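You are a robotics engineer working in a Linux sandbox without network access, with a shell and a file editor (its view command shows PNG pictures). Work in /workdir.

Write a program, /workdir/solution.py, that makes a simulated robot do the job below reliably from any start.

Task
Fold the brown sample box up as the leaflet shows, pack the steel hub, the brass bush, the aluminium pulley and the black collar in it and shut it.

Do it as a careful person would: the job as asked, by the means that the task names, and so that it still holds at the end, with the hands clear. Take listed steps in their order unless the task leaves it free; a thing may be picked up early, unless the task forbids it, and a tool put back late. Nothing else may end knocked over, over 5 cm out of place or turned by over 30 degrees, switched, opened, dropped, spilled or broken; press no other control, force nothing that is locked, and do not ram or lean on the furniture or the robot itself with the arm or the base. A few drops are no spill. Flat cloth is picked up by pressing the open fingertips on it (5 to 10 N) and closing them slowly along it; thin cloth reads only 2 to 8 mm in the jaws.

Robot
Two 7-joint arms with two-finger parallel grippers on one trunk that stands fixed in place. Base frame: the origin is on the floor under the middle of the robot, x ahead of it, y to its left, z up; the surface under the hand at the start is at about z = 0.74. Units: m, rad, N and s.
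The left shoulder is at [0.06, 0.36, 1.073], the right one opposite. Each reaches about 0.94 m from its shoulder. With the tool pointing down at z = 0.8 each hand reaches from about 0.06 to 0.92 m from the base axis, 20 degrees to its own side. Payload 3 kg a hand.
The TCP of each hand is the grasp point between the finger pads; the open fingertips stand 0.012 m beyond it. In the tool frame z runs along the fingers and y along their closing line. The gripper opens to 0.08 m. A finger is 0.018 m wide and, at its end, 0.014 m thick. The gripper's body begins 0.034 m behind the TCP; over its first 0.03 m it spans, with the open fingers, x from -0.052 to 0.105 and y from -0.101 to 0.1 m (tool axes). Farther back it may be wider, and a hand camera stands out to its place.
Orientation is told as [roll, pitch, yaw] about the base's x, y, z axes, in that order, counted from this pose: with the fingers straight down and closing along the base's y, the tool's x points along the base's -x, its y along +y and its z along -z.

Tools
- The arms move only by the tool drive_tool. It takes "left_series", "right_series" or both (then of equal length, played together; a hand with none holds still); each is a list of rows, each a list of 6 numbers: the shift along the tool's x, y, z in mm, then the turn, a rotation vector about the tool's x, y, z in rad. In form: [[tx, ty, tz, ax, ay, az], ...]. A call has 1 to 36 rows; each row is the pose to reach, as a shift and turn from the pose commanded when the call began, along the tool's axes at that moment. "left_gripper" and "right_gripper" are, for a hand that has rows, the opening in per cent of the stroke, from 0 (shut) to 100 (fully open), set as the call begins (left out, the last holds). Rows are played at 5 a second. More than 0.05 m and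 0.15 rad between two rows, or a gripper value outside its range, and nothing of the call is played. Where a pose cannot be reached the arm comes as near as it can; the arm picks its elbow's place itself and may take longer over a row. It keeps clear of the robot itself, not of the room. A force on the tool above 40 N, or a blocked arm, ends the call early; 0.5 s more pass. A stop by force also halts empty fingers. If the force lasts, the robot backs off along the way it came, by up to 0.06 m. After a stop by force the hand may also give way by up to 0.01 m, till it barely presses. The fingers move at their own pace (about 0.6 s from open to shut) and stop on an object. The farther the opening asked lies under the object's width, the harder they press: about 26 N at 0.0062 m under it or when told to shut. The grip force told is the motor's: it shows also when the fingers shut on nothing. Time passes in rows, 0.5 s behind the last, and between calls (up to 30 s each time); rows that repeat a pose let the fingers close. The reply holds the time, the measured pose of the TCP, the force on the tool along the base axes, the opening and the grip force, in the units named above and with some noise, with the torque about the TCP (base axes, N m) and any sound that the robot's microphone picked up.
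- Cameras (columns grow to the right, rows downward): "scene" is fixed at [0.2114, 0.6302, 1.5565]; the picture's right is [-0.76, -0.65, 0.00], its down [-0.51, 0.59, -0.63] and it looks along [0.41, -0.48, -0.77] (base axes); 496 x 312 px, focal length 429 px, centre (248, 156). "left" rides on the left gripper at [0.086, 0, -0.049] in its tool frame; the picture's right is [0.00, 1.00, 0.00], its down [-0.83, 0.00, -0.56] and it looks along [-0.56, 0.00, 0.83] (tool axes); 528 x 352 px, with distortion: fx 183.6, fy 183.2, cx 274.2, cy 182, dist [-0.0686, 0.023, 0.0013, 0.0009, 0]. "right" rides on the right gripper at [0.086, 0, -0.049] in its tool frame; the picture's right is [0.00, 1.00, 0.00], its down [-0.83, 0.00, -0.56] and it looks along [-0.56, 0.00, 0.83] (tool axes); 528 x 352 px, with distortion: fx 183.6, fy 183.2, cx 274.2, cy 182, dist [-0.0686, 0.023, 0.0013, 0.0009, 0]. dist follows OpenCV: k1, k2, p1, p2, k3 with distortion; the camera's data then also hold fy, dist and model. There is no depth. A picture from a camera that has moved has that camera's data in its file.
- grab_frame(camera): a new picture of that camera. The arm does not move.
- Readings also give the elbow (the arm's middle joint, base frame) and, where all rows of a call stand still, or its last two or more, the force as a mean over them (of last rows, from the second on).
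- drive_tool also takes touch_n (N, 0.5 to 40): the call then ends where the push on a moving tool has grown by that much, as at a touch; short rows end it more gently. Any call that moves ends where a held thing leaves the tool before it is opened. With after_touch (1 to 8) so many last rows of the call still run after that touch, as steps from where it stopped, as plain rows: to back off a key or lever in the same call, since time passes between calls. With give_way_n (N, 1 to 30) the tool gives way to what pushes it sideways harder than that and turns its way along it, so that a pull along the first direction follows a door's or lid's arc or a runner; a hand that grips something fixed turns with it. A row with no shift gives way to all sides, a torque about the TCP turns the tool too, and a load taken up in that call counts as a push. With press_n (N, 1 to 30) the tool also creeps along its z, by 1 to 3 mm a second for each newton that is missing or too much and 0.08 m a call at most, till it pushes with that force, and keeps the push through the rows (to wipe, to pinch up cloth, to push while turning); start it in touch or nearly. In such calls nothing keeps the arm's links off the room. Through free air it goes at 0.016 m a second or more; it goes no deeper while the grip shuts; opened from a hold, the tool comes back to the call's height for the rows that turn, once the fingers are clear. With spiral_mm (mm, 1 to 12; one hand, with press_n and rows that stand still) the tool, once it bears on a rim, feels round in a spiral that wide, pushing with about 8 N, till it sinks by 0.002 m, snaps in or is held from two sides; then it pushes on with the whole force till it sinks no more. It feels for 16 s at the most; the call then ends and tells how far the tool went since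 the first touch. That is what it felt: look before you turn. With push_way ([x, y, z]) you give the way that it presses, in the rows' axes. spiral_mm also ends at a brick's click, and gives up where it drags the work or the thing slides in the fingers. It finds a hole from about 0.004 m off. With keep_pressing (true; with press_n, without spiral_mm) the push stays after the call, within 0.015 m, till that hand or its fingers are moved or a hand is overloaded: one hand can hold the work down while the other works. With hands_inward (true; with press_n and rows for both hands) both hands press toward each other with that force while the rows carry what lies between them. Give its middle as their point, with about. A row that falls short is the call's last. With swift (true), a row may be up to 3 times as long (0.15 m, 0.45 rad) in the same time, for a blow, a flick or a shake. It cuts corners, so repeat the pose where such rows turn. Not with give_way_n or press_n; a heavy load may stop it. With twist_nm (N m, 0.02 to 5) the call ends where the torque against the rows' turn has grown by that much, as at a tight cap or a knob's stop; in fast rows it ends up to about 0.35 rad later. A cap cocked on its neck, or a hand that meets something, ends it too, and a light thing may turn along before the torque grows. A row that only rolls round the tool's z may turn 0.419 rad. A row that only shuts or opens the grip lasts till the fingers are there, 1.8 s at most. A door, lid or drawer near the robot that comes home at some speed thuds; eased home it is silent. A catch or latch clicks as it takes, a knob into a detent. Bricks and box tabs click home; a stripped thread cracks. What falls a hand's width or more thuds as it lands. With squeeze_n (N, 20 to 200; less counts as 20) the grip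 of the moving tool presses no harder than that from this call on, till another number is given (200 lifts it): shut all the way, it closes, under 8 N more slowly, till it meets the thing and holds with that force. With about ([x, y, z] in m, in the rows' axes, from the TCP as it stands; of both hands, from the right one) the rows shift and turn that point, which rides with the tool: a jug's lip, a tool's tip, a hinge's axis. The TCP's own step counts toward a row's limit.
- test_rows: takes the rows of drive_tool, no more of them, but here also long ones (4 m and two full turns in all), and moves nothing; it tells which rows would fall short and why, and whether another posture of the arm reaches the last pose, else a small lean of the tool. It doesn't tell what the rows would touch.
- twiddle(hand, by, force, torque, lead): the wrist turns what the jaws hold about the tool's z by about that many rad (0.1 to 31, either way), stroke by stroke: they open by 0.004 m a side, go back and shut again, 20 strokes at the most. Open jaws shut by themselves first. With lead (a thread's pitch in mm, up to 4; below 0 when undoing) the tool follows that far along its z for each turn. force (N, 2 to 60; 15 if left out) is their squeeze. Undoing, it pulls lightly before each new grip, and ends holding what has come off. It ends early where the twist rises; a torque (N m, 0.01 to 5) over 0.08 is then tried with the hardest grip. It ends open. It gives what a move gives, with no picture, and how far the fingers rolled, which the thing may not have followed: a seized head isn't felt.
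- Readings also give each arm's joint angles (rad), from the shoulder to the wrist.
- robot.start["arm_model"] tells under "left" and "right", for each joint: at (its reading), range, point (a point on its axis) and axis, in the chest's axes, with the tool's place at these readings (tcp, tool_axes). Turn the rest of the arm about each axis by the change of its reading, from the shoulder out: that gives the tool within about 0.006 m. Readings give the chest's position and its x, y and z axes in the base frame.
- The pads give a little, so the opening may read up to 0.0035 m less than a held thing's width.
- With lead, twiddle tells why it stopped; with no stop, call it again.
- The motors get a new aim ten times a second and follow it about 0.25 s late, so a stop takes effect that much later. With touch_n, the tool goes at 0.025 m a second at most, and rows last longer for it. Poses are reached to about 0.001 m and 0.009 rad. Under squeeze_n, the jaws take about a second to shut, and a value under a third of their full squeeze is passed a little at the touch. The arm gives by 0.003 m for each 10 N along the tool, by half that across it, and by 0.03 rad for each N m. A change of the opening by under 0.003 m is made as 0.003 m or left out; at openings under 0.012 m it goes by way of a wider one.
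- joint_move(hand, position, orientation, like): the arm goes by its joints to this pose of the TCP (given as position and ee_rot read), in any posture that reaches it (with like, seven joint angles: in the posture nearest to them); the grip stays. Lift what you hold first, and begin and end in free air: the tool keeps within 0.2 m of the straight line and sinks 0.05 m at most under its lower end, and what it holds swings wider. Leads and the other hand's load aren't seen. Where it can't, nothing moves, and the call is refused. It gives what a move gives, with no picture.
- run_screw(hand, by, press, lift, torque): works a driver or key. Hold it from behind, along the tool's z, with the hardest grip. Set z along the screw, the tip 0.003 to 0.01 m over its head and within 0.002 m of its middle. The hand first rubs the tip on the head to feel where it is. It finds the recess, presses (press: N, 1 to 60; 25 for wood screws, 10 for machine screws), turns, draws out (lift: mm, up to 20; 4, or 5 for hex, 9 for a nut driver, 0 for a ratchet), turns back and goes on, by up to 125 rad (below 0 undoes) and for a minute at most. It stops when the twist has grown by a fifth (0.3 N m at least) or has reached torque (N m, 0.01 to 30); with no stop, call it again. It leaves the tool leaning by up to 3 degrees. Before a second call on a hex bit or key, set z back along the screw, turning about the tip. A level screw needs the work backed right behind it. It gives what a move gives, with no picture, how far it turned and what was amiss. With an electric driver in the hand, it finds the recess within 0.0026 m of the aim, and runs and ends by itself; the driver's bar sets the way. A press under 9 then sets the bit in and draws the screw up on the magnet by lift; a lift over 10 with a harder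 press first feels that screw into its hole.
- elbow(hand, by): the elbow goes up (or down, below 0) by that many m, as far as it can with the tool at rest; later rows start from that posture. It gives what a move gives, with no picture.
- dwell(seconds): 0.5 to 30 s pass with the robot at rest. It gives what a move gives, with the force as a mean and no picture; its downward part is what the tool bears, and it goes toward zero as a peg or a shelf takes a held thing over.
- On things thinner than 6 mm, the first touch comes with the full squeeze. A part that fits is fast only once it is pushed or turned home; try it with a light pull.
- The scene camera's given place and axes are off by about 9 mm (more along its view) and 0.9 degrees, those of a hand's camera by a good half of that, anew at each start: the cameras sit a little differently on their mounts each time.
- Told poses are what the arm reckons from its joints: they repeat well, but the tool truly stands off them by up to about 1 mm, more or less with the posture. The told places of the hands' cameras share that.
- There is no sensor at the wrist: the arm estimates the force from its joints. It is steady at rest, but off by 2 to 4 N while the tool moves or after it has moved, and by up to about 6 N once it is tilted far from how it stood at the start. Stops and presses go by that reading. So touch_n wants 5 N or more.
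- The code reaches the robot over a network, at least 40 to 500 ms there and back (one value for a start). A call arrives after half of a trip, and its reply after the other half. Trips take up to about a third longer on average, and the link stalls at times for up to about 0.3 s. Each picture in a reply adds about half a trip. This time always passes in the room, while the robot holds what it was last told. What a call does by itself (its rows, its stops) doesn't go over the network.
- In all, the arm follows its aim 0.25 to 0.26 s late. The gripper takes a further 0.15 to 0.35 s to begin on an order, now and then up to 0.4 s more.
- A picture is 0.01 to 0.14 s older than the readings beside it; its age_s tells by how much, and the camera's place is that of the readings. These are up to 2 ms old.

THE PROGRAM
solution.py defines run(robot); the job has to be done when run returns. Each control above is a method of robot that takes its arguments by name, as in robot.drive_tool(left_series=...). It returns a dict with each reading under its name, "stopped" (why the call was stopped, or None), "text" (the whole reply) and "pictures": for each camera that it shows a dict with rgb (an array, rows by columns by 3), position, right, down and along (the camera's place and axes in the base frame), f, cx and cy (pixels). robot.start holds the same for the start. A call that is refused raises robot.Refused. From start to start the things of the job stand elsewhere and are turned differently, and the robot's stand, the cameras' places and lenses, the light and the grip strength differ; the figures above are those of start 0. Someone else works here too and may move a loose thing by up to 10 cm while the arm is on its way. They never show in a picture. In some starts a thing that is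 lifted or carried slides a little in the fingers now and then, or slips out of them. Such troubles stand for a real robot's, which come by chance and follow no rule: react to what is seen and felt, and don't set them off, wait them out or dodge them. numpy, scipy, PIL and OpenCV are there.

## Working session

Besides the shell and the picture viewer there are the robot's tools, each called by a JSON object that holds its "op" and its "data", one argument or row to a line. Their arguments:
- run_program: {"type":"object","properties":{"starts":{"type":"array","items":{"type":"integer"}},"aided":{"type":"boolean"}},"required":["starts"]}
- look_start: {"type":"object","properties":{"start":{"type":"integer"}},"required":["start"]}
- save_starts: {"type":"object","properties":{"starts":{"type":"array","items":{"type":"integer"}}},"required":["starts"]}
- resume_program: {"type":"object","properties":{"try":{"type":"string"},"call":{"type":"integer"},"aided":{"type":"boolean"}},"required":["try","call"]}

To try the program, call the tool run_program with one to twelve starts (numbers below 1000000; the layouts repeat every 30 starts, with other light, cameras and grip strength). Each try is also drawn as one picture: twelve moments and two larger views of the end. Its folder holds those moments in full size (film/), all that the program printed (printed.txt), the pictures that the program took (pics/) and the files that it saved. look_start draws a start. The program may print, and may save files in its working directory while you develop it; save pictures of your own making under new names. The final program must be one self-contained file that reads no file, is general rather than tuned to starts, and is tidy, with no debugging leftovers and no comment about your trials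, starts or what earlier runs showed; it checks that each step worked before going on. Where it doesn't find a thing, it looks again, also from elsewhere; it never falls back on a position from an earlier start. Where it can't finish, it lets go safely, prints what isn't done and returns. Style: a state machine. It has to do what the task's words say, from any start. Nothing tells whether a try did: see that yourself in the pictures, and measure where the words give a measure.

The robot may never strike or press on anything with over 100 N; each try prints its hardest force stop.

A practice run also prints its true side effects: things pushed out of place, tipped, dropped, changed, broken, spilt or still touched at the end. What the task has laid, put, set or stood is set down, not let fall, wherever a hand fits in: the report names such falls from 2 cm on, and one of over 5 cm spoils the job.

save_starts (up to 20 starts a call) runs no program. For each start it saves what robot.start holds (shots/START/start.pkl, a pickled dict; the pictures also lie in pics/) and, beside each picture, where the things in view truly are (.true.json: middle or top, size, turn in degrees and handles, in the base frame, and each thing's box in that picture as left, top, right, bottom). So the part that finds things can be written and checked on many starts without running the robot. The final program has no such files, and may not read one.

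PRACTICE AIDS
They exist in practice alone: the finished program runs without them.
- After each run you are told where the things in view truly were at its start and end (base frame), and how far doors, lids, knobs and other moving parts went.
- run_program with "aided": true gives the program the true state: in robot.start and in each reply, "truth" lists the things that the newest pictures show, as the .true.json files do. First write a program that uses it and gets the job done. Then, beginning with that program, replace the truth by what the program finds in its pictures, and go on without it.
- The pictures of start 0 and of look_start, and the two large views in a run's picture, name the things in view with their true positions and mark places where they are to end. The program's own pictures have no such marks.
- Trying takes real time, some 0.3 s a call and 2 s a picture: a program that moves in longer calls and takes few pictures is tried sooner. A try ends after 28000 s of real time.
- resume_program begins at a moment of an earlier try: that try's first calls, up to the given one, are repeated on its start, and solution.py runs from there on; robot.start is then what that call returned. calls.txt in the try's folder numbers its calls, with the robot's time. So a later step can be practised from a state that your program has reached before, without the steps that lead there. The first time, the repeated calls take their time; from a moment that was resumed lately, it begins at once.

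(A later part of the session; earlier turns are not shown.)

```bash
cd /workdir; cat src/g_folds.py
```

```text
# ---------------------------------------------------------------- folding

class Folder:
    """The hand motions that fold the card. `base` is always the box frame.

    A crease springs back by about two fifths, so it is bent far beyond its place and held there.
    """

    SETTING_TIME = 10

    def __init__(self, arms):
        self.arms = arms
        self.level = dict.fromkeys(HANDS, 0.6)   # the height at which each hand last felt the table

    def hold_down(self, hand, base, place, azimuth, lean=0.0, newtons=22, width=56):
        """Keeps the card from sliding, with two fingertips that hover over it."""
        def pose_at(height):
            return self.holder(base, place, azimuth, lean, height)

        self.arms.fly({hand: pose_at(30)}, jaws={hand: width})
        self.arms.press(hand, pose_at, CARD + self.level[hand], newtons)

    @staticmethod
    def holder(base, place, azimuth, lean, height):
        return tool(base, attitude(azimuth, *lean * unit(azimuth)), (*place, height), CAMERA_EDGE if lean else TIP)

    @staticmethod
    def fingers(edge, span, first, second, lean):
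        """Puts the backs of the two fingertips at (outward, height) from a crease, leaning outward."""
        (x1, z1), (x2, z2) = first, second
        rotation = spin(Z, np.degrees((x2 - x1) / span)) @ spin(X, np.degrees((z1 - z2) / span)) @ attitude(0, lean)
        return tool(edge, rotation, ((x1 + x2) / 2, 0, (z1 + z2) / 2 + 0.31 * max(lean, 0)), BACK_EDGE)

    def feel_edge(self, hand, edge, length, width, newtons, lead):
        """Slides the first finger along the table against the card's edge; gives how far in it aims."""
        arms, span = self.arms, width + 20

        def slide(x):
            arms.move({hand: self.fingers(edge, span, (x, level - 0.7), (x + lead, level + 0.8), -2)}, CREEP)

        def hover(height):
            return self.fingers(edge, span, (length + 5, height), (length + 5 + lead, height), -2)

        arms.fly({hand: hover(30)}, jaws={hand: width})
        arms.move({hand: hover(self.level[hand] + 3.5)}, WARY)
        arms.move({hand: hover(self.level[hand] - 2.5)}, CREEP)
        level = self.level[hand] = carry(arms.pose(hand), BACK_EDGE)[2]
        slide(length + 5)
        x = length - 1
        for _ in range(7):
            slide(x)
            lacking = newtons - edge[:3, 0] @ arms.force(hand)
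            if lacking < 1:
                return x
            x -= min(2, lacking / 1.5)
        raise Setback('the edge of the card was not felt')

    def lift_edge(self, hand, edge, length, width=32):
        """Raises a flat panel: the fingers take turns to rub its edge upward, then swing it up."""
        lead = 5
        x = self.feel_edge(hand, edge, length, width, 14, lead)
        low, high = self.level[hand] + 1.5, self.level[hand] + 5

        def at(first, second, lean):
            return self.fingers(edge, width + 20, first, second, lean)

        def first_lifts(x, lean):
            return [at((x, high), (x + lead, low), lean), at((x, high), (x, low), lean),
                    at((x + lead, high), (x, low), lean)]

        def second_lifts(x, lean):
            return [at((x + lead, low), (x, high), lean), at((x, low), (x, high), lean),
                    at((x, low), (x + lead, high), lean)]

        def swung(x, angle):
            dx, dz = length * (unit(angle) - (cos(12), 10 / length))
            return at((x + lead + dx, high + dz), (x + dx, low + dz), 5)

        self.arms.move({hand: first_lifts(x - 0.3, -2) + second_lifts(x - 1.2, 5) + first_lifts(x - 2, 5)}, CREEP, 0.85)
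        self.arms.move({hand: [swung(x - 1.5, angle) for angle in np.linspace(np.degrees(10 / length), 50, 12)]}, 1.5)
        self.arms.move({hand: [at((length + 12, z), (length + 12, z), 0) for z in (15, 45)]}, BRISK)

    def fold_panel(self, worker, edge, length, angle, top, base, *hold):
        """One hand holds the card down while the other raises a panel and, given a `top`, creases it."""
        holder = OTHER[worker]
        for height in (100, 65):
            self.arms.fly({holder: self.holder(base, *hold, height),
                           worker: tool(edge, attitude(0), (length + 20, 0, height))})
        self.hold_down(holder, base, *hold)
        if angle < 12:
            self.lift_edge(worker, edge, length)
        if top:
            self.crease(worker, edge, length, np.clip(angle, 15, 55), top)
        self.arms.rise(100, step=BRISK)

    def crease(self, hand, edge, length, start, top):
        """Bends a raised panel from `start` to `top` degrees, first by its edge and then by its face."""
        def path(*places):
            return {hand: [tool(edge, attitude(0, lean), (x, 0, z), BACK_EDGE) for x, z, lean in places]}

        def on_edge(angle, squeeze):
            return length * cos(angle) + 1.5 * sin(angle) - squeeze, max(4, length * sin(angle) - 10), 0

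        def on_face(angle):
            radius, over = 8 + 0.515 * length, max(angle - 90, 0)
            return (radius * cos(angle) + 1.5 * sin(angle) - 2,
                    1.5 + radius * sin(angle) - 1.5 * cos(angle) - over / 30, np.clip(over / 2, 15, 20))

        arms, outside = self.arms, on_edge(start - 5, -8)
        arms.move(path((outside[0], 60, 0)), BRISK, jaws={hand: 32})
        arms.move(path(outside, on_edge(start, -3)), WARY)
        arms.move(path(*(on_edge(angle, 4) for angle in np.linspace(start, 60, 6))), 1.0)
        arms.move(path(on_face(80), *map(on_face, np.linspace(90, top, 7))), SLOW)
        arms.wait(self.SETTING_TIME)
        arms.move(path(*map(on_face, np.linspace(top, 80, 6)), (length - 10, 32, 0), (length - 5, 90, 0)), WARY)

    def set_sides(self, edges):
        """Nudges the sides to a slight outward lean, at which the ears prop the fold of the front wall."""
        def poses(*places):
            return {hand: [tool(edge, attitude(0, 8), (x, 0, z), BACK_EDGE) for x, z in places]
                    for hand, edge in edges.items()}

        self.arms.fly({hand: path[0] for hand, path in poses((24, 80)).items()}, jaws=dict.fromkeys(edges, 70))
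        self.arms.move(poses((24, 38), (16, 38)), WARY)
        self.arms.move(poses((5.2, 38)), 1.5, rest=2)
        self.arms.move(poses((24, 38), (24, 90)), WARY)

    def turn_ears(self, base, end, ears, top):
        """Swings the ears at the front (end -1) or back (end 1) inward; `ears` holds (sign, angle of its side)."""
        worker = 'right' if end < 0 else 'left'
        held_at = (0, 160 if end < 0 else -115)

        def pushing(sign, side, angle, height=11.0, gap=0.0):
            along, outward = unit(angle + 90) * (sign, end), unit(angle) * (sign, end)
            lean = np.interp(angle, (40, 90), (14, 2))
            crease = np.array([sign * (HALF_X + 9.5 * cos(side) / sin(side)), end * EAR_Y])
            return tool(base, attitude(bearing(outward), *lean * outward),
                        (*(crease + 40 * along + (1.5 + gap) * outward), height + 0.16 * lean), BACK_EDGE)

        self.arms.fly({OTHER[worker]: self.holder(base, held_at, -90 * end, 0, 100),
                       worker: pushing(*ears[0], 0, 90, 20)}, jaws={worker: 0})
        self.hold_down(OTHER[worker], base, held_at, -90 * end, newtons=16, width=STROKE)
        for ear in ears:
            self.arms.fly({worker: pushing(*ear, 0, 70, 20)})
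            self.arms.move({worker: [pushing(*ear, 0, gap=20), pushing(*ear, 0, gap=8)]}, WARY)
            self.arms.move({worker: [pushing(*ear, angle) for angle in np.linspace(0, top, 34)]}, 4.0)
            self.arms.wait(self.SETTING_TIME)
            self.arms.move({worker: [pushing(*ear, angle) for angle in np.linspace(top, 70, 10)]
                            + [pushing(*ear, 70, 70)]}, BRISK)
        self.arms.rise(100, step=BRISK)

    @staticmethod
    def on_inner_wall(front, top, inner, along):
        """A point on the outer face of the inner wall, as (distance before the box's middle, height)."""
        slope = front + top + inner
        return ((HALF_Y, CARD / 2) + WALL * unit(front) + WALL_TOP * unit(front + top)
                + along * unit(slope) + CARD / 2 * unit(slope - 90))

    def raise_front(self, base, box):
        """Lifts the front wall by the edge of the inner wall and gives its creases a first bend."""
        arms, edge, length = self.arms, base @ flat(0, 0, -90), 179.5

        def at(*places):
            return [tool(edge, attitude(0), (x, 0, z), BACK_EDGE) for x, z in places]

        def both(first, second):
            return self.fingers(edge, 100, first, second, -2)

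        def on_edge(angle):
            x, z = self.on_inner_wall(angle, 0.46 * angle, 0.46 * angle, INNER) + (squeeze, 0)
            z, lead = low + max(0, z - 4), 4 * max(0, 1 - angle / 25)
            return (x + lead, z + lead), (x, z)

        arms.fly({'left': self.holder(base, (0, 160), 90, 0, 100), 'right': at((195, 100))[0]}, jaws={'right': STROKE})
        self.hold_down('left', base, (0, 160), 90, newtons=18, width=STROKE)
        if box['front'] + box['top'] < 20:
            x = self.feel_edge('right', edge, length, STROKE, 8, 4)
            squeeze, low = x - length, self.level['right'] - 0.7
            arms.move({'right': [both((x + first, low + 4), (x + second, low))
                                 for first, second in ((0, 4), (0, 0), (4, 0))]}, CREEP)
            arms.move({'right': [both(*on_edge(angle)) for angle in np.linspace(1.5, 32, 16)]}, 3.0)
            # The fingers take turns to step down, so that the edge cannot slip from under them.
            x, z = on_edge(32)[1]
            steps = [(x, z), (x + 5, z), (x + 5, z - 8), (x, z - 8)]
            arms.move({'right': [both(step, steps[0]) for step in steps] + [both(steps[-1], step) for step in steps]},
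                      SLOW, 1.5)
        else:
            x, z = self.on_inner_wall(box['front'], box['top'], 0, INNER)
            arms.move({'right': at((x + 15, max(z - 12, 4)), (x - 4, max(z - 12, 4)), (143, 60))}, 3.0)
        for place in ((118, 65), (95, 73)):
            arms.move({'right': at(place)}, 3.0)
            arms.wait(self.SETTING_TIME / 2)
        arms.move({'right': at((150, 73), (160, 100))}, 10.0)
        arms.rise(100, step=BRISK)

    @staticmethod
    def over_front(base, inner_finger, height, width):
        """The right hand across the front wall, its inner finger that far before the box's middle."""
        return tool(base, attitude(0, -4), (0, -inner_finger - width / 2, height))

    def roll_front(self, base, box):
        """Rolls the inner wall over the ears with one finger and clamps it against the front wall."""
        arms = self.arms

        def pushing(front, top, inner, back=0.0, up=0.0):
            slope = front + top + inner
            x, z = self.on_inner_wall(front, top, inner, 36)
            return self.over_front(base, x + 7 + 7 * sin(slope) * abs(sin(slope)) + back,
                                   z + 7 * abs(sin(slope) * cos(slope)) + up, 48)

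        rest = box['front'] - 5, box['top'], box['inner']
        arms.fly({'left': self.holder(base, (0, 160), 90, 0, 100), 'right': pushing(*rest, back=20, up=55)},
                 jaws={'right': 48})
        self.hold_down('left', base, (0, 160), 90, newtons=18, width=STROKE)
        arms.move({'right': pushing(*rest, back=15)}, WARY)
        arms.move({'right': [pushing(*angles) for angles in (rest, (62, 40, 3), (75, 48, 8), (88, 55, 12))]}, 4.0)
        arms.move({'right': [pushing(89, 65, 13), pushing(89, 75, 15)]}, SLOW)
        arms.move({'right': [self.over_front(base, 40, 45, 48), self.over_front(base, 40, 38, 48)]}, SLOW)
        arms.move({'right': self.over_front(base, 42, 38, 36)}, SLOW, jaws={'right': 36}, rest=2)
        arms.move({'right': self.over_front(base, 42, 22, 36)}, SLOW)
        for width in (28, 21, 15):
            arms.move({'right': self.over_front(base, 78.3 - width, 20, width)}, SLOW, jaws={'right': width}, rest=2)

    def press_front(self, base, latched=False):
        """The jaws guide the double wall without gripping it, while the palm presses its tabs home."""
        arms, clicks, level = self.arms, self.arms.clicks, self.level['right']

        def at(height, width=10.0):
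            return self.over_front(base, 78.3 - width, height, width)

        width = 10.0
        for _ in range(10):
            arms.move({'right': at(level + 13, 14.5)}, SLOW, jaws={'right': 14.5}, rest=2)
            arms.move({'right': at(level + 12)}, SLOW, jaws={'right': width}, rest=4)
            if arms.grip_force('right') > 7:
                width += 0.3
            elif arms.width('right') > 10.8:
                width -= 0.3
            else:
                arms.press('right', at, level + 8, 26)
                if latched or arms.clicks > clicks:
                    break
        arms.move({'right': at(level + 13)}, SLOW, jaws={'right': 18}, rest=2)
        arms.rise(100, ['right'], WARY)
        arms.rise(100, step=BRISK)

    @staticmethod
    def on_lid(back, lid, along, off=CARD / 2):
        """A point outside the lid, as (y, height)."""
        return (HALF_Y, CARD / 2) + WALL * unit(back) + along * unit(back + lid) + off * unit(back + lid - 90)

    def raise_back(self, base):
        """Tips the tray to get a finger under the lid, and creases the back wall upright."""
        arms = self.arms

        def under(y, height):
            return tool(base, attitude(-90, 0, 40), (0, y, height), CAMERA_EDGE)

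        def lifting(*angles):
            return [under(*self.on_lid(back, lid, 126)) for back, lid in angles]

        pinch = tool(base, attitude(0), (0, -73.3, 12))
        tipped = base @ pivot(np.array([0, -78.0, 0]), X, 10) @ np.linalg.inv(base) @ frame(origin=(0, 0, 1)) @ pinch
        arms.fly({'right': frame(origin=(0, 0, 65)) @ pinch, 'left': under(320, 90)}, jaws={'right': 40, 'left': 0})
        arms.move({'right': pinch, 'left': under(312, 30)}, WARY)
        arms.grip('right', 0, squeeze_n=40)
        if not 6 < arms.width('right') < 13:
            raise Setback('the front wall was not gripped')
        arms.move({'right': tipped}, turn=1.2)
        arms.move({'left': [under(290, 17), under(254, 17)]}, WARY)
        arms.move({'right': pinch, 'left': under(254, 19)}, turn=1.2)
        arms.move({'left': lifting((3, 5), (10, 9), (20, 12), (35, 13), (50, 13), (65, 13), (80, 12), (90, 12))}, 8.0)
        arms.wait(self.SETTING_TIME)
        arms.move({'left': lifting((75, 5), (60, 0), (45, 0), (28, 0)) + [under(320, 110)]}, 15.0)
        arms.grip('right', 14.5)
        self.press_front(base, latched=True)

    def shut_lid(self, base, box):
        """Swings the lid over with the left hand and tucks its flap in with the right."""
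        arms, width = self.arms, 60

        def fork(back, lid, along, gap=0.0):
            """The forward finger of the left hand on the lid."""
            rotation, normal = attitude(180, 0, 40), np.array([0, *unit(back + lid - 90)])
            place = (0, *self.on_lid(back, lid, along)) + normal * (gap + 7 * abs(normal @ rotation[:, 1]))
            return tool(base, rotation, place, (0, -width / 2 - 7, 12))

        def astride(lid):
            """One finger of the left hand behind the back wall and the other on the lid."""
            behind = np.array([HALF_Y + 1.7, 38])
            front = min((self.on_lid(90, lid, along) for along in np.arange(30, 70, 0.1)),
                        key=lambda point: abs(np.linalg.norm(point - behind) - width))
            return tool(base, attitude(180, 0, 180 - bearing(front - behind) % 360), (0, *(front + behind) / 2))

        def finger(y, height, point=BACK_EDGE):
            return tool(base, attitude(-90, 0, -18), (0, y, height), point)

        def on_flap(lid, flap, off=CARD / 2):
            slope = 90 + lid + flap
            return finger(*(self.on_lid(90, lid, LID, 0) + 25 * unit(slope) + off * unit(slope - 90)))

        rest, bent = box['back'] - 5, max(box['lid'] - 5, 0)
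        arms.fly({'left': tool(base, attitude(180), (0, 290, 200))}, jaws={'left': width})
        arms.fly({'right': finger(-74, 80, CAMERA_EDGE), 'left': fork(rest, bent, 200, 60)}, jaws={'right': 56})
        arms.press('right', lambda height: finger(-74, height, CAMERA_EDGE), 52, 18)
        arms.fly({'left': fork(rest, bent, 126, 15)})
        swing = [(back, min(12, 3 + (back - rest) / 2), 126) for back in np.linspace(rest + 2, 80, 4)]
        arms.move({'left': [fork(back, max(lid, bent), along)
                            for back, lid, along in swing + [(90, 14, 124), (90, 32, 115)]]}, WARY)
        arms.move({'right': [finger(-74, 57, CAMERA_EDGE), finger(-150, 70, CAMERA_EDGE)]}, WARY)
        arms.move({'right': finger(-130, 110)}, jaws={'right': 0})
        arms.move({'left': [fork(90, max(lid, bent), along) for lid, along in ((42, 100), (52, 80), (59, 66))]}, 3.0)
        gives = dict.fromkeys(HANDS, np.zeros(3))
        arms.strain({'left': astride(60)}, gives)
        arms.move({'right': on_flap(60, box['flap'], 16)}, 10.0)
        arms.move({'right': on_flap(60, box['flap'])}, SLOW)
        for lid, flap in ((61, 80), (63, 95), (67, 102), (72, 103), (77, 103)):
            arms.strain({'left': astride(lid), 'right': on_flap(lid, flap)}, gives)
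        arms.move({'right': finger(-95, 62)}, SLOW)
        arms.move({'right': finger(-150, 90)}, BRISK)
        for lid in (83, 88):
            arms.strain({'left': astride(lid)}, gives)
        arms.wait(self.SETTING_TIME)
        arms.move({'left': tool(base, attitude(180, 0, 12), (0, 60, 75))}, SLOW)
        arms.rise(120)

    def level_lid(self, base):
        """Presses the front of the shut lid down until it is flush with the walls."""
        def above(height):
            return tool(base, attitude(-90), (0, -40, height))

        self.arms.fly({'right': above(110)}, jaws={'right': STROKE})
        self.arms.move({'right': above(70)}, WARY)
        self.arms.move({'right': above(self.level['right'] + WALL + CARD - 1)}, 1.0)
        self.arms.wait(self.SETTING_TIME)
        self.arms.move({'right': above(65)}, 1.0)
        self.arms.rise(120)
```

```bash
cd /workdir; cat src/e_arms.py; cat dev.py
```

```text
# ---------------------------------------------------------------- the arms

REACH = (290.0, 775.0)                           # of a wrist from its shoulder, seen from above
BLIND = {'left': -71.0, 'right': 88.0}           # the bearing that a hand's camera cannot be turned through
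DOWN = np.diag([-1.0, 1.0, -1.0])
TIP, CAMERA_EDGE, BACK_EDGE = (0, 0, 12), (9, 0, 12), (-9, 0, 12)      # points of the fingertips
HAND_OUTLINE = np.array([(105, 0), (32, 100), (-32, 100), (-52, 0), (-32, -100), (32, -100),
                         (0, 50), (0, -50), (55, 0)])
FAST, BRISK, WARY, SLOW, CREEP = 40.0, 12.0, 5.0, 2.0, 0.5              # mm a row
STROKE = 80.0
LOST = 'the held thing left the tool'


def attitude(azimuth, lean_x=0.0, lean_y=0.0):
    """Fingers down, the camera toward the azimuth, and the wrist leaning toward +x and +y."""
    lean = np.hypot(lean_x, lean_y) + 1e-12
    return spin((-lean_y / lean, lean_x / lean, 0), lean) @ spin(Z, azimuth - 180) @ DOWN


def heading(pose):
    """The azimuth and the leans that `attitude` takes."""
    up = -pose[:3, 2]
    lean = np.degrees(np.arccos(np.clip(up[2], -1, 1))) * up[:2] / (np.linalg.norm(up[:2]) + 1e-12)
    return np.array([bearing(attitude(0) @ attitude(0, *lean).T @ pose[:3, 0]), *lean])


def tool(base, rotation, place, point=TIP):
    """The pose of the TCP that puts a point of the fingers at a place in a frame."""
    return base @ frame(rotation, np.array(place, float) - rotation @ point)


def reach_margin(hand, points):
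    distance = np.linalg.norm(points - SHOULDER[hand], axis=-1)
    return np.minimum(distance - REACH[0], REACH[1] - distance)


def turn_margin(hand, azimuth):
    return np.abs((np.asarray(azimuth) - BLIND[hand] + 180) % 360 - 180)


class Arms:
    """Moves the hands through poses given in the table frame."""

    def __init__(self, robot):
        self.robot = robot
        self.reading = robot.start
        self.aim = {hand: self.pose(hand) for hand in HANDS}
        self.postures = {}
        self.clicks = 0
        self.carrying = False

    def pose(self, hand):
        return frame(Rotation.from_euler('xyz', self.reading[f'{hand}_ee_rot']).as_matrix() @ DOWN,
                     1000 * np.array(self.reading[f'{hand}_position']) - TABLE_TOP)

    def force(self, hand):
        return np.array(self.reading[f'{hand}_contact_force'])

    def width(self, hand):
        return 1000 * self.reading[f'{hand}_width']

    def grip_force(self, hand):
        return self.reading[f'{hand}_finger_force']

    def note(self, reading):
        self.reading = reading
        self.clicks += sum(line.count('click') for line in reading['text'].splitlines() if 'heard' in line)

    def wait(self, seconds):
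        self.note(self.robot.dwell(seconds=seconds))

    def rows(self, paths, step, turn):
        """Cuts the hands' paths into equally many steps."""
        count = max(len(path) for path in paths.values())
        paths = {hand: [self.aim[hand], *path] + path[-1:] * (count - len(path)) for hand, path in paths.items()}
        poses = {hand: [] for hand in paths}
        for leg in range(count):
            sizes = np.array([apart(*path[leg:leg + 2]) for path in paths.values()]) / (step, turn)
            steps = max(1, int(np.ceil(sizes.max() - 1e-6)))
            for hand, path in paths.items():
                poses[hand] += [between(*path[leg:leg + 2], (k + 1) / steps) for k in range(steps)]
        return poses

    def play(self, paths, step=FAST, turn=7.0, jaws=None, rest=0, **options):
        """Drives along paths; gives the reason if the robot stopped early."""
        poses = self.rows({hand: path if isinstance(path, list) else [path] for hand, path in paths.items()},
                          step, turn)
        poses = {hand: path + path[-1:] * rest for hand, path in poses.items()}
        options.update({f'{hand}_gripper': 100 * width / STROKE for hand, width in (jaws or {}).items()})
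        count, done, alarms = len(next(iter(poses.values()))), 0, 0
        while done < count:
            stopped = self.drive({hand: path[done:done + 36] for hand, path in poses.items()}, options)
            if not stopped:
                done += 36
            elif LOST in stopped and not self.carrying and alarms < 6:
                # Card that gives way between the jaws feels like a lost load.
                row = re.search(r'row (\d+)', stopped)
                done, alarms = done + (int(row[1]) - 1 if row else 0), alarms + 1
            else:
                return stopped
        return None

    def drive(self, poses, options):
        """Makes one call of the robot; gives the reason if it ended early."""
        series = {}
        for hand, path in poses.items():
            shifts = np.linalg.inv(self.aim[hand]) @ np.array(path)
            series[f'{hand}_series'] = np.hstack(
                [shifts[:, :3, 3], Rotation.from_matrix(shifts[:, :3, :3]).as_rotvec()]).tolist()
        try:
            self.note(self.robot.drive_tool(**series, **options))
        except self.robot.Refused as refusal:
            raise Setback(f'a move was refused: {refusal}') from None
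        self.aim.update({hand: path[-1] for hand, path in poses.items()})
        stopped = self.reading['stopped'] or next(
            (f'the {hand} hand fell short' for hand in poses if self.strayed(hand)), None)
        if stopped:
            self.aim.update({hand: self.pose(hand) for hand in poses})
        return stopped

    def strayed(self, hand):
        """Whether a hand stands farther from its aim than its load explains."""
        distance, angle = apart(self.aim[hand], self.pose(hand))
        load = np.linalg.norm(self.force(hand))
        return distance > 6 + 0.7 * load or angle > 4 + 0.3 * load

    def move(self, paths, *speeds, **options):
        stopped = self.play(paths, *speeds, **options)
        if stopped:
            raise Setback(stopped)

    def fly(self, goals, jaws=None):
        """Goes through free air, turning each hand the way round that its wrist allows."""
        for _ in range(4):
            paths = {}
            for hand, goal in goals.items():
                start, end = heading(self.aim[hand]), heading(goal)
                for angles in (start, end):
                    angles[0] = (angles[0] - BLIND[hand]) % 360 + BLIND[hand]
                legs = 1 + int(abs(end[0] - start[0]) / 40)
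                paths[hand] = [frame(attitude(*(start + share * (end - start))),
                                     between(self.aim[hand], goal, share)[:3, 3])
                               for share in np.arange(1, legs + 1) / legs]
            self.play(paths, jaws=jaws, rest=1)
            if self.reading['stopped']:
                raise Setback(self.reading['stopped'])
            for hand in goals:
                self.raise_elbow(hand)
            goals = {hand: goal for hand, goal in goals.items()
                     if (np.array(apart(goal, self.pose(hand))) > (2.5, 1.2)).any()}
            if not goals:
                return
            self.aim.update({hand: self.pose(hand) for hand in goals})
        raise Setback(f'the {" and ".join(goals)} hand could not get to its place')

    def raise_elbow(self, hand):
        """Brings an elbow that has swung aside back over the line from its shoulder to its wrist."""
        wrist = carry(self.pose(hand), (0, 0, -210))[:2] - SHOULDER[hand]
        elbow = 1000 * np.array(self.reading[f'{hand}_elbow'][:2]) - SHOULDER[hand]
        if abs(elbow @ unit(bearing(wrist) + 90)) > 110:
            try:
                self.note(self.robot.elbow(hand=hand, by=0.2))
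            except self.robot.Refused as refusal:
                print(f'The {hand} elbow stays where it is: {refusal}')

    def untwist(self, hand):
        """Gives an arm back the posture in which it first came to this pose, if its joints have wandered."""
        angles = self.reading[f'{hand}_joint angles']
        usual = self.postures.setdefault(hand, angles)
        if np.abs(np.subtract(angles, usual)).max() > 0.3:
            try:
                self.note(self.robot.joint_move(hand=hand, position=self.reading[f'{hand}_position'],
                                                orientation=self.reading[f'{hand}_ee_rot'], like=usual))
            except self.robot.Refused as refusal:
                print(f'The {hand} arm keeps its posture: {refusal}')
            self.aim[hand] = self.pose(hand)

    def is_twisted(self):
        """Whether an elbow has swung out so far that the arms may get in each other's way."""
        return any(abs(self.reading[f'{hand}_joint angles'][2]) > 0.9 for hand in HANDS)

    def grip(self, hand, width, **options):
        self.move({hand: self.aim[hand]}, jaws={hand: width}, rest=5, **options)

    def rise(self, height, hands=HANDS, step=FAST):
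        """Takes hands straight up, if they are lower than this."""
        paths = {hand: frame(origin=(0, 0, height - self.aim[hand][2, 3])) @ self.aim[hand]
                 for hand in hands if self.aim[hand][2, 3] < height - 1}
        if paths:
            self.move(paths, step)

    def press(self, hand, pose_at, surface, newtons):
        """Comes down on a surface of about that height and loads it; gives the height aimed at."""
        self.move({hand: pose_at(surface + 4.5)}, WARY)
        height = surface - 1.5
        self.move({hand: pose_at(height)}, CREEP)
        for _ in range(4):
            lacking = newtons - self.force(hand)[2]
            if lacking < 2:
                return height
            height -= min(lacking / 3.2, 5)
            self.move({hand: pose_at(height)}, SLOW if lacking < newtons - 4 else CREEP)
        if self.force(hand)[2] < newtons / 2:
            raise Setback('the hand found nothing to press on')
        return height

    def strain(self, goals, gives):
        """Reaches goals against a load by adding to them what the arms give; updates `gives`."""
        for _ in range(2):
            self.move({hand: frame(origin=gives[hand]) @ goal for hand, goal in goals.items()}, 1.0)
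            for hand in goals:
                give = self.aim[hand][:3, 3] - self.pose(hand)[:3, 3]
                gives[hand] = give * min(1, 8 / (np.linalg.norm(give) + 1e-9))




# ================================================================ dev
import pickle, os, sys, time, traceback
np.set_printoptions(precision=1, suppress=True, linewidth=220)
TN={'left side':'left side','right side':'right side','left front ear':'left front ear','right front ear':'right front ear','left back ear':'left back ear','right back ear':'right back ear','front wall':'front','wall top':'top','inner wall':'inner','back wall':'back','lid':'lid','left lid wing':'left wing','right lid wing':'right wing','lid flap':'flap'}
SN=dict(zip(TN.values(),'Ls Rs Lf Rf Lb Rb F Top In B Lid Lw Rw Fl'.split()))
PIV={'left side':(-86.5,0),'right side':(86.5,0),'back':(0,76.6),'front':(0,-76.6)}
class Spy:
    def __init__(s,robot):
        s.r=robot; s.start=robot.start; s.Refused=robot.Refused; s.n=0; s.true=new_box(0,0,0); s.parts={}; s.pics=[]; s.clock=0; s.trace=[]; s.eat(robot.start)
    def eat(s,r):
        s.clock=r.get('clock',s.clock)
        th={t['name'].replace('brown sample box','').strip():t for t in r.get('truth',[])}
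        for k,t in th.items():
            if k in TN: s.true[TN[k]]=t['now']
            if k in PARTS:
                p=np.array(t['centre'])*1000-TABLE_TOP
                if k in s.parts and np.linalg.norm(p-s.parts[k])>4: s.log(f"   {k} -> {p}")
                s.parts[k]=p
        if '' in th and 'lid' in th and 'back wall' not in th and 'pivot' in th['lid']:
            d=np.array(th['lid']['pivot'])*1000-np.array(th['']['centre'])*1000; s.true['back']=bearing((d[:2]@unit(th['']['yaw']+90)-78.3,d[2]))
        if '' in th:
            A=[(0,0)]; B=[th['']['centre'][:2]]
            for k,t in th.items():
                if k in TN and TN[k] in PIV and 'pivot' in t: A.append(PIV[TN[k]]); B.append(t['pivot'][:2])
            if abs(s.true['back'])<1 and abs(s.true['lid'])<1:
                for k,p in (('lid',(0,124.7)),('lid flap',(0,267.7))):
                    if k in th and 'pivot' in th[k]: A.append(p); B.append(th[k]['pivot'][:2])
            A=np.array(A,float); B=np.array(B)*1000; a=(A-A.mean(0))@[1,1j]; c=(B-B.mean(0))@[1,1j]
            y=np.degrees(np.angle((a.conj()*c).sum()+3000*np.exp(1j*np.radians(th['']['yaw'])))); o=B.mean(0)-carry(flat(0,0,y),A.mean(0))
            s.true.update(x=o[0],y=o[1],yaw=y)
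        return r
    def call(s,name,kw):
        r=s.eat(getattr(s.r,name)(**kw)); s.n+=1
        if name=='grab_frame': s.pics.append((kw['camera'],r['pictures'][kw['camera']]))
        else:
            fr=[f for f in traceback.extract_stack() if f.name not in('call','drive_tool','dwell','play','drive','move','<module>')][-2:]
            o=f"{s.n} t{s.clock:.0f} {'/'.join(f.name+':'+str(f.lineno) for f in fr)}"
            inv=np.linalg.inv(box_frame(s.true))
            for h in HANDS:
                P=inv@frame(Rotation.from_euler('xyz',r[h+'_ee_rot']).as_matrix()@DOWN,1000*np.array(r[h+'_position'])-TABLE_TOP)
                if h+'_series' in kw: o+=f" {h[0].upper()}({','.join(f'{v:.1f}' for v in carry(P,TIP))})F({','.join(f'{v:.0f}' for v in inv[:3,:3]@r[h+'_contact_force'])})w{1000*r[h+'_width']:.0f}"
                if h+'_series' in kw or kw.get('hand')==h:
                    w=carry(frame(Rotation.from_euler('xyz',r[h+'_ee_rot']).as_matrix()@DOWN,1000*np.array(r[h+'_position'])),(0,0,-210))[:2]-SHOULDER[h]; sw=(1000*np.array(r[h+'_elbow'][:2])-SHOULDER[h])@unit(bearing(w)+90)
                    if abs(sw)>60 and (fr[-1].name=='fly' or name=='elbow') or name=='elbow': o+=f" e{h[0]}{sw:.0f}j{r[h+'_joint angles'][0]:.1f},{r[h+'_joint angles'][2]:.1f}"
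            ex=[l for l in r['text'].splitlines() if ('heard' in l or ':' not in l[:45]) and 'joints allow' not in l]
            if any('short by' in l for l in ex) or name=='joint_move': ex=[l[-90:] for l in ex]+[str(np.round(r[h+'_joint angles'],1)) for h in HANDS]
            s.log(o+' | '+s.angles(True)+' '+' '.join(ex)[:200]+(' STOP '+r['stopped'][:110] if r['stopped'] else ''))
        return r
    last={}
    def angles(s,changed=False):
        ks=[k for k in SN if (abs(s.true[k]-s.last.get(k,0))>0.8 if changed else abs(s.true[k])>1.5)]
        if changed: s.last.update({k:s.true[k] for k in ks})
        return ' '.join(f"{SN[k]}{s.true[k]:.0f}" for k in ks)
    def log(s,t):
        with open('trace.txt','a') as f: f.write(t+'\n')
    def drive_tool(s,**kw): return s.call('drive_tool',kw)
    def dwell(s,**kw): return s.call('dwell',kw)
    def grab_frame(s,**kw): return s.call('grab_frame',kw)
    def __getattr__(s,name): return lambda **kw: s.call(name,kw)
def say(t):
    SPY.log(f'# [{SPY.n}] '+t)
    if t[:2] in('en',) or t[:2]=='==' and RESUME: print(f'[{SPY.n}] {t}')
_locate=locate; REC=[]
def locate(views,box,creases=()):
    t=time.time(); out,fit=_locate(views,box,creases); T=SPY.true
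    REC.append(dict(kind='locate',n=SPY.n,pics=[v.raw for v in views],cams={h:(c.balance,c.mount) for h,c in JOB.cameras.items()},prior=dict(box),creases=creases,true=dict(T),parts=dict(SPY.parts)))
    if AIDED:
        e=np.linalg.inv(box_frame(T))@box_frame(out)
        say(f"look err({e[0,3]:.1f},{e[1,3]:.1f},{bearing(e[:,0]):.1f}) fit{fit:.2f} "+' '.join(f"{SN[k]}{T[k]:.0f}{out[k]-T[k]:+.0f}" for k in creases))
        if TRUE_ANGLES:
            out={**out,**{k:T[k] for k in CREASES}}
            if apart(e,TABLE)[0]>2.5 or fit<.5: out,fit=refine(views,{**out,**{k:T[k] for k in POSE}},POSE); fit=max(fit,.6)
    else: say(f"look ({out['x']:.0f},{out['y']:.0f},{out['yaw']:.1f}) fit{fit:.2f} "+' '.join(f"{SN[k]}{out[k]:.0f}" for k in creases))
    return out,fit
_fit_part=fit_part
def fit_part(view,centres,floor=0.0,*a):
    out=_fit_part(view,centres,floor,*a)
    if not floor or len(a[0])==4: REC.append(dict(kind='part',n=SPY.n,pics=[view.raw],cams={h:(c.balance,c.mount) for h,c in JOB.cameras.items()},place=centres.mean(0),floor=floor,true=dict(SPY.true),parts=dict(SPY.parts)))
    say(f"part{' in box' if floor else ''} {out and out[0]} {out and (out[1]-SPY.parts.get(out[0],np.zeros(3))[:2])}"); return out
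_spot=spot_parts
def spot_parts(views,box,bench):
    out=_spot(views,box,bench)
    say('spots '+' '.join(f"{min(np.linalg.norm(p-q[:2]) for q in SPY.parts.values()):.0f}" if SPY.parts else str(p) for p in out)); return out
class DevJob(Job):
    def view(self,hand):
        v=Job.view(self,hand); v.raw=SPY.pics.pop(); return v
    def calibrate(self):
        n=len(REC); vs=[]; old=self.view
        self.view=lambda h: (vs.append(old(h)),vs[-1])[1]
        try: Job.calibrate(self)
        finally: del self.view; REC.append(dict(kind='calib',n=SPY.n,pics=[v.raw for v in vs],true=dict(SPY.true),prior=dict(self.box),parts=dict(SPY.parts)))
        e=np.linalg.inv(box_frame(SPY.true))@self.base
        say(f"calib err({e[0,3]:.1f},{e[1,3]:.1f},{bearing(e[:,0]):.2f}) {[c.mount for c in self.cameras.values()]}".replace('array',''))
def wrap(name):
    def f(self):
        st=dict(box=self.box,bench=self.bench and vars(self.bench),places=list(self.places.values()),cams={h:(c.balance,c.mount) for h,c in self.cameras.items()},level=self.folder.level,state=name,true=SPY.true,parts=SPY.parts,aim=self.arms.aim,extra={k:v for k,v in vars(self).items() if k not in('robot','arms','folder','cameras','box','bench','places')})
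        pickle.dump(st,open(f'state_{SPY.n}.pkl','wb')); say(f"== {name} {SPY.angles()}"+(f" {np.array(st['places'],int).tolist()}" if name=='lay_blank' else ''))
        if name==STOP: return None
        return getattr(Job,name)(self)
    return f
for k in Job.STEPS: setattr(DevJob,k,wrap(k))
import builtins
def print(*a,_p=builtins.print):
    _p(*[str(x)[:130] for x in a])
    if str(a[0])[:3] in('Set','Not'): SPY.log('!! '+' '.join(map(str,a)))
def run(robot):
    global SPY,JOB,AIDED
    AIDED='truth' in robot.start; SPY=Spy(robot); JOB=DevJob(SPY); state='survey'
    if RESUME:
        st=pickle.load(open(f'/workdir/runs/{RESUME[0]}/state_{RESUME[1]}.pkl','rb')); SPY.n=RESUME[1]; AIDED=True
        JOB.box=st['box']; JOB.bench=Bench.__new__(Bench); vars(JOB.bench).update(st['bench']); JOB.places=dict(zip((EDGE_STAGE,TRAY_STAGE,WING_STAGE,LID_STAGE),st['places'])); vars(JOB).update(st['extra'])
        for h,(b,m) in st['cams'].items(): JOB.cameras[h].balance=b; JOB.cameras[h].mount=m
        JOB.folder.level=st['level']; state=st['state']; SPY.true=st['true']; SPY.parts=st['parts']; JOB.arms.aim=st['aim']
    if TRIES: Job.TRIES=TRIES
    try: JOB.run(state)
    finally:
        say('end '+SPY.angles()+f" clicks{JOB.arms.clicks} "+' '.join(str(carry(np.linalg.inv(box_frame(SPY.true)),p)) for p in SPY.parts.values())); pickle.dump(REC,open('rec.pkl','wb'))
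```

```bash
cd /workdir; cat src/d_bench.py; cat src/c_vision.py | sed -n 95,188p
```

```text
# ---------------------------------------------------------------- seeing the table and the parts

CELL = 4.0
GRID_ORIGIN = np.array([100.0, -760.0])
GRID = GRID_ORIGIN + CELL * np.moveaxis(np.indices((270, 430)), 0, -1)

# name: (radius, height of the outer rim, radius of the bore, height)
PARTS = {
    'steel hub': (24, 7, 5.5, 20),
    'aluminium pulley': (24, 20, 4, 20),
    'black collar': (20, 17, 10, 17),
    'brass bush': (16, 21, 9, 21),
}


def disc(radius):
    return cv2.getStructuringElement(cv2.MORPH_ELLIPSE, (2 * radius + 1,) * 2)


def distance_to(mask):
    return CELL * np.minimum(cv2.distanceTransform((~mask).astype(np.uint8), cv2.DIST_L2, 5), 500)


def look_up(grid_map, points):
    cells = np.round((np.asarray(points) - GRID_ORIGIN) / CELL).astype(int)
    cells = np.clip(cells, 0, np.array(grid_map.shape) - 1)
    return grid_map[cells[..., 0], cells[..., 1]]


def covered(outlines):
    """The grid cells within the convex hull of each of the outlines."""
    mask = np.zeros(GRID.shape[:2], np.uint8)
    for outline in outlines:
        cells = np.round((outline - GRID_ORIGIN) / CELL).astype(np.int32)
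        cv2.fillConvexPoly(mask, cv2.convexHull(np.ascontiguousarray(cells[:, ::-1])), 1)
    return mask > 0


def top_view(view, box, height):
    """A view laid on the grid: its tint, its shade, and where it shows something other than the box."""
    pixels = view.project(np.dstack([GRID, np.full(GRID.shape[:2], height)]))
    hidden = sample(cv2.dilate(silhouette(view, box), disc(3)), pixels) > 0
    above_fingers = pixels[..., 1] < view.centre[1] + 0.3 * view.focal[1]
    return sample(view.tint, pixels), sample(view.shade, pixels), view.holds(pixels, 2) & above_fingers & ~hidden


class Bench:
    """Where the table top ends and what stands on it for good."""

    def __init__(self, views, box):
        blue = np.zeros(GRID.shape[:2], bool)
        for view in views:
            tint, _, shown = top_view(view, box, 0.0)
            blue |= shown & (cv2.GaussianBlur(tint, (0, 0), 1.5) < TABLE_TINT)
        _, labels = cv2.connectedComponents(cv2.morphologyEx(blue.astype(np.uint8), cv2.MORPH_OPEN, disc(4)))
        sizes = np.bincount(labels[labels > 0], minlength=1)
        if sizes.max() * CELL ** 2 < 400 ** 2:
            raise Setback('the table was not found')
        top = covered([GRID[labels == sizes.argmax()]])
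        rear = (GRID[..., 0] > GRID[top][:, 0].min() + 250) & top.any(axis=0)
        card = distance_to(covered([edge_points(panel_frames(box))[:, :2]])) < 12
        other = (rear & ~blue & ~card).astype(np.uint8)
        standing = other & cv2.dilate(cv2.morphologyEx(other, cv2.MORPH_OPEN, disc(14)), disc(6)) > 0
        self.margins = distance_to(~top) - distance_to(top)
        self.rooms = distance_to(standing) - distance_to(~standing)

    def margin(self, points):
        """How far points lie within the table's edge."""
        return look_up(self.margins, points)

    def room(self, points, height=0.0):
        """How far points at a height lie from the leaflet, which leans away from the robot."""
        return look_up(self.rooms, points - np.multiply.outer(height, (0.45, 0)))


def spot_parts(views, box, bench):
    """Rough places of the small things that lie on the table."""
    strange, weight = np.zeros((2, *GRID.shape[:2]), np.float32)
    for view in views:
        tint, shade, shown = top_view(view, box, 12.0)
        shown &= (bench.margins > 8) & (bench.rooms > 25) & (np.linalg.norm(GRID - SHOULDER['right'], axis=-1) < 930)
        plain = (shown & (tint < TABLE_TINT)).astype(np.float32)
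        usual_tint, usual_shade = (cv2.GaussianBlur(image * plain, (0, 0), 12) /
                                   (cv2.GaussianBlur(plain, (0, 0), 12) + 1e-6) for image in (tint, shade))
        unusual = np.clip((tint - usual_tint) / 0.12 + np.abs(shade - usual_shade) / 0.9, -0.3, 1)
        share = shown / (100 + np.linalg.norm(GRID - view.told[:2, 3], axis=-1)) ** 4
        strange += share * unusual
        weight += share
    strange = cv2.GaussianBlur(strange / (weight + 1e-20), (0, 0), 2.5)
    places = []
    while strange.max() > 0.72:
        places.append(GRID[np.unravel_index(strange.argmax(), strange.shape)])
        strange[np.linalg.norm(GRID - places[-1], axis=-1) < 38] = 0
    return places


def ring_step(view, image, centres, radius, height):
    """The change of an image outward across a level circle round each centre."""
    circle = unit(np.arange(0, 360, 20)).T
    levels = []
    for size in (radius - 2, radius + 2):
        points = centres[:, None] + size * circle
        levels.append(sample(image, view.project(np.dstack([points, np.full(points.shape[:2], height)]))))
    return levels[1] - levels[0]


def likeness(view, name, centres, floor):
    """How well a dark bore and a rim round each of these centres show the named part."""
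    radius, rim, bore, height = PARTS[name]
    dark = np.tanh(ring_step(view, view.shade, centres, bore, floor + height)).mean(axis=1)
    edge = np.tanh(np.abs(ring_step(view, view.shade, centres, radius, floor + rim))
                   + 4 * np.abs(ring_step(view, view.tint, centres, radius, floor + rim))).mean(axis=1)
    return np.maximum(dark, 0) * edge


def lattice(reach, step):
    offsets = np.arange(-reach, reach + 0.1, step)
    return np.stack(np.meshgrid(offsets, offsets), axis=-1).reshape(-1, 2)


def fit_part(view, centres, floor=0.0, names=tuple(PARTS), least=0.08):
    """The part that best fits near one of these centres: (name, centre), or None."""
    found = []
    for name in names:
        near = centres[likeness(view, name, centres, floor).argmax()] + lattice(2, 0.4)
        scores = likeness(view, name, near, floor)
        found.append((scores.max(), name, near[scores.argmax()]))
    score, name, centre = max(found, key=lambda entry: entry[0])
    return (name, centre) if score > least else None


def parts_inside(view, base):
    """The parts on the floor of the box, as (radius, place in the box frame)."""
    centres, found = lattice(68, 2.0), {}
    centres = centres[np.abs(centres[:, 1]) < 58]
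    while len(found) < len(PARTS):
        part = fit_part(view, carry(base, centres), CARD, [name for name in PARTS if name not in found], 0.13)
        if part is None:
            break
        found[part[0]] = carry(np.linalg.inv(base), part[1])
        centres = centres[np.linalg.norm(centres - found[part[0]], axis=1) > PARTS[part[0]][0] + 12]
    return [(PARTS[name][0], place) for name, place in found.items()]
    Gives their numbers, pixels and outward normals, and whether the table lies behind them.
    """
    frames = panel_frames(box)
    eye = view.place()[:3, 3]
    points = edge_points(frames)
    ways = np.einsum('nij,nj->ni', frames[EDGE_PANEL, :3, :3], EDGE_WAY)
    aside = np.cross(points - eye, ways)
    aside /= np.linalg.norm(aside, axis=1, keepdims=True)
    behind = [first_hit(frames, eye, points + sign * 0.25 * aside) for sign in (1, -1)]
    aside[behind[1] > behind[0]] *= -1
    pixels = view.project(points)
    chosen = np.flatnonzero((np.maximum(*behind) > 7) & (np.abs(np.minimum(*behind)) < 4) & view.holds(pixels, 6))
    points, pixels, aside = points[chosen], pixels[chosen], aside[chosen]
    normals = (view.project(points + ways[chosen]) - pixels)[:, ::-1] * (1, -1)
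    normals *= np.sign(((view.project(points + aside) - pixels) * normals).sum(axis=1, keepdims=True))
    normals /= np.linalg.norm(normals, axis=1, keepdims=True) + 1e-9
    pixel_size = np.linalg.norm(points - eye, axis=1, keepdims=True) / view.focal[0]
    free = np.isinf(first_hit(frames, eye, points + 3 * pixel_size * aside)) & np.isinf(np.maximum(*behind)[chosen])
    return chosen, pixels, normals, free


def border_offsets(view, pixels, normals, reach):
    """How far along each normal card gives way to table; nan where it doesn't."""
    offsets = np.arange(-reach - 2.5, reach + 2.6, 0.5)
    tints = sample(view.tint, pixels[:, None] + offsets[:, None] * normals[:, None])
    inside, outside = tints[:, :-10], tints[:, 10:]
    contrast = np.where((inside > CARD_TINT) & (outside < TABLE_TINT), tints[:, 3:-7] - tints[:, 7:-3], 0)
    rows, best = np.arange(len(pixels)), contrast.argmax(axis=1)
    window = tints[rows[:, None], best[:, None] + np.arange(11)]
    share = np.clip((window - window[:, -1:]) / (window[:, :1] - window[:, -1:] + 1e-6), 0, 1)
    found = offsets[best] + 0.5 * (share.sum(axis=1) - 0.5) - 0.25
    return np.where(contrast[rows, best] > 0.05, found, np.nan)


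def matches(view, box, reach):
    """The rim samples whose edge was found: (numbers, found pixels, normals), and how many were sought."""
    chosen, pixels, normals, free = contours(view, box)
    chosen, pixels, normals = chosen[free], pixels[free], normals[free]
    if not len(chosen):
        return (chosen, pixels, normals), 0
    offsets = border_offsets(view, pixels, normals, reach)
    good = np.isfinite(offsets)
    return (chosen[good], (pixels + offsets[:, None] * normals)[good], normals[good]), len(chosen)


def refine(views, box, keys, cameras=(), reaches=(7, 3, 2)):
    """Fits the named values, and the mounts of the given cameras, to the edges in the views.

    Gives the box and the share of its outline that lies on an edge.
    """
    spread = np.array([50.0] * len(keys) + [4, 4, 4, 0.5, 0.5, 0.5] * len(cameras))
    prior = np.array([box[key] for key in keys] + [0.0] * 6 * len(cameras))
    values = np.concatenate([prior[:len(keys)]] + [camera.mount for camera in cameras])

    def misses(trial, found):
        frames = panel_frames({**box, **dict(zip(keys, trial))})
        mounts = dict(zip(cameras, trial[len(keys):].reshape(-1, 6)))
        return np.concatenate([
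            ((view.project(edge_points(frames, chosen), mounts.get(view.camera)) - pixels) * normals).sum(axis=1)
            for view, (chosen, pixels, normals) in zip(views, found)])

    for reach in reaches:
        found, sought = zip(*(matches(view, box, reach) for view in views))
        values = least_squares(lambda trial: np.append(misses(trial, found), 2 * (trial - prior) / spread), values,
                               loss='soft_l1', f_scale=reach / 5, max_nfev=15).x
        box = {**box, **dict(zip(keys, values))}
        for camera, mount in zip(cameras, values[len(keys):].reshape(-1, 6)):
            camera.mount = mount
    return box, (np.abs(misses(values, found)) < 1.5).sum() / max(sum(sought), 50)


def find_blank(views):
    """The flat blank, wherever it lies."""
    def score(box):
        return overlap(views, box)

    guesses = [climb(score, new_box(520, y, yaw), POSE, (40, 20)) for y in (50, 300) for yaw in range(0, 360, 60)]
    box, _ = climb(score, max(guesses, key=lambda guess: guess[1])[0], POSE, (10, 5, 2.5))
    return box


def locate(views, expected, creases=()):
    """The box near where it is expected, with the angles of the named creases measured anew."""
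    def score(trial):
        return overlap(views, trial) - sum(abs(trial[name] - expected[name]) for name in creases)

    box = expected
    for _ in range(2):
        box, _ = climb(score, box, POSE, (16, 8, 4, 2))
        for name in creases:
            box = max(({**box, name: angle} for angle in (box[name], *range(0, 115, 6))), key=score)
    return refine(views, box, POSE + tuple(creases))
```

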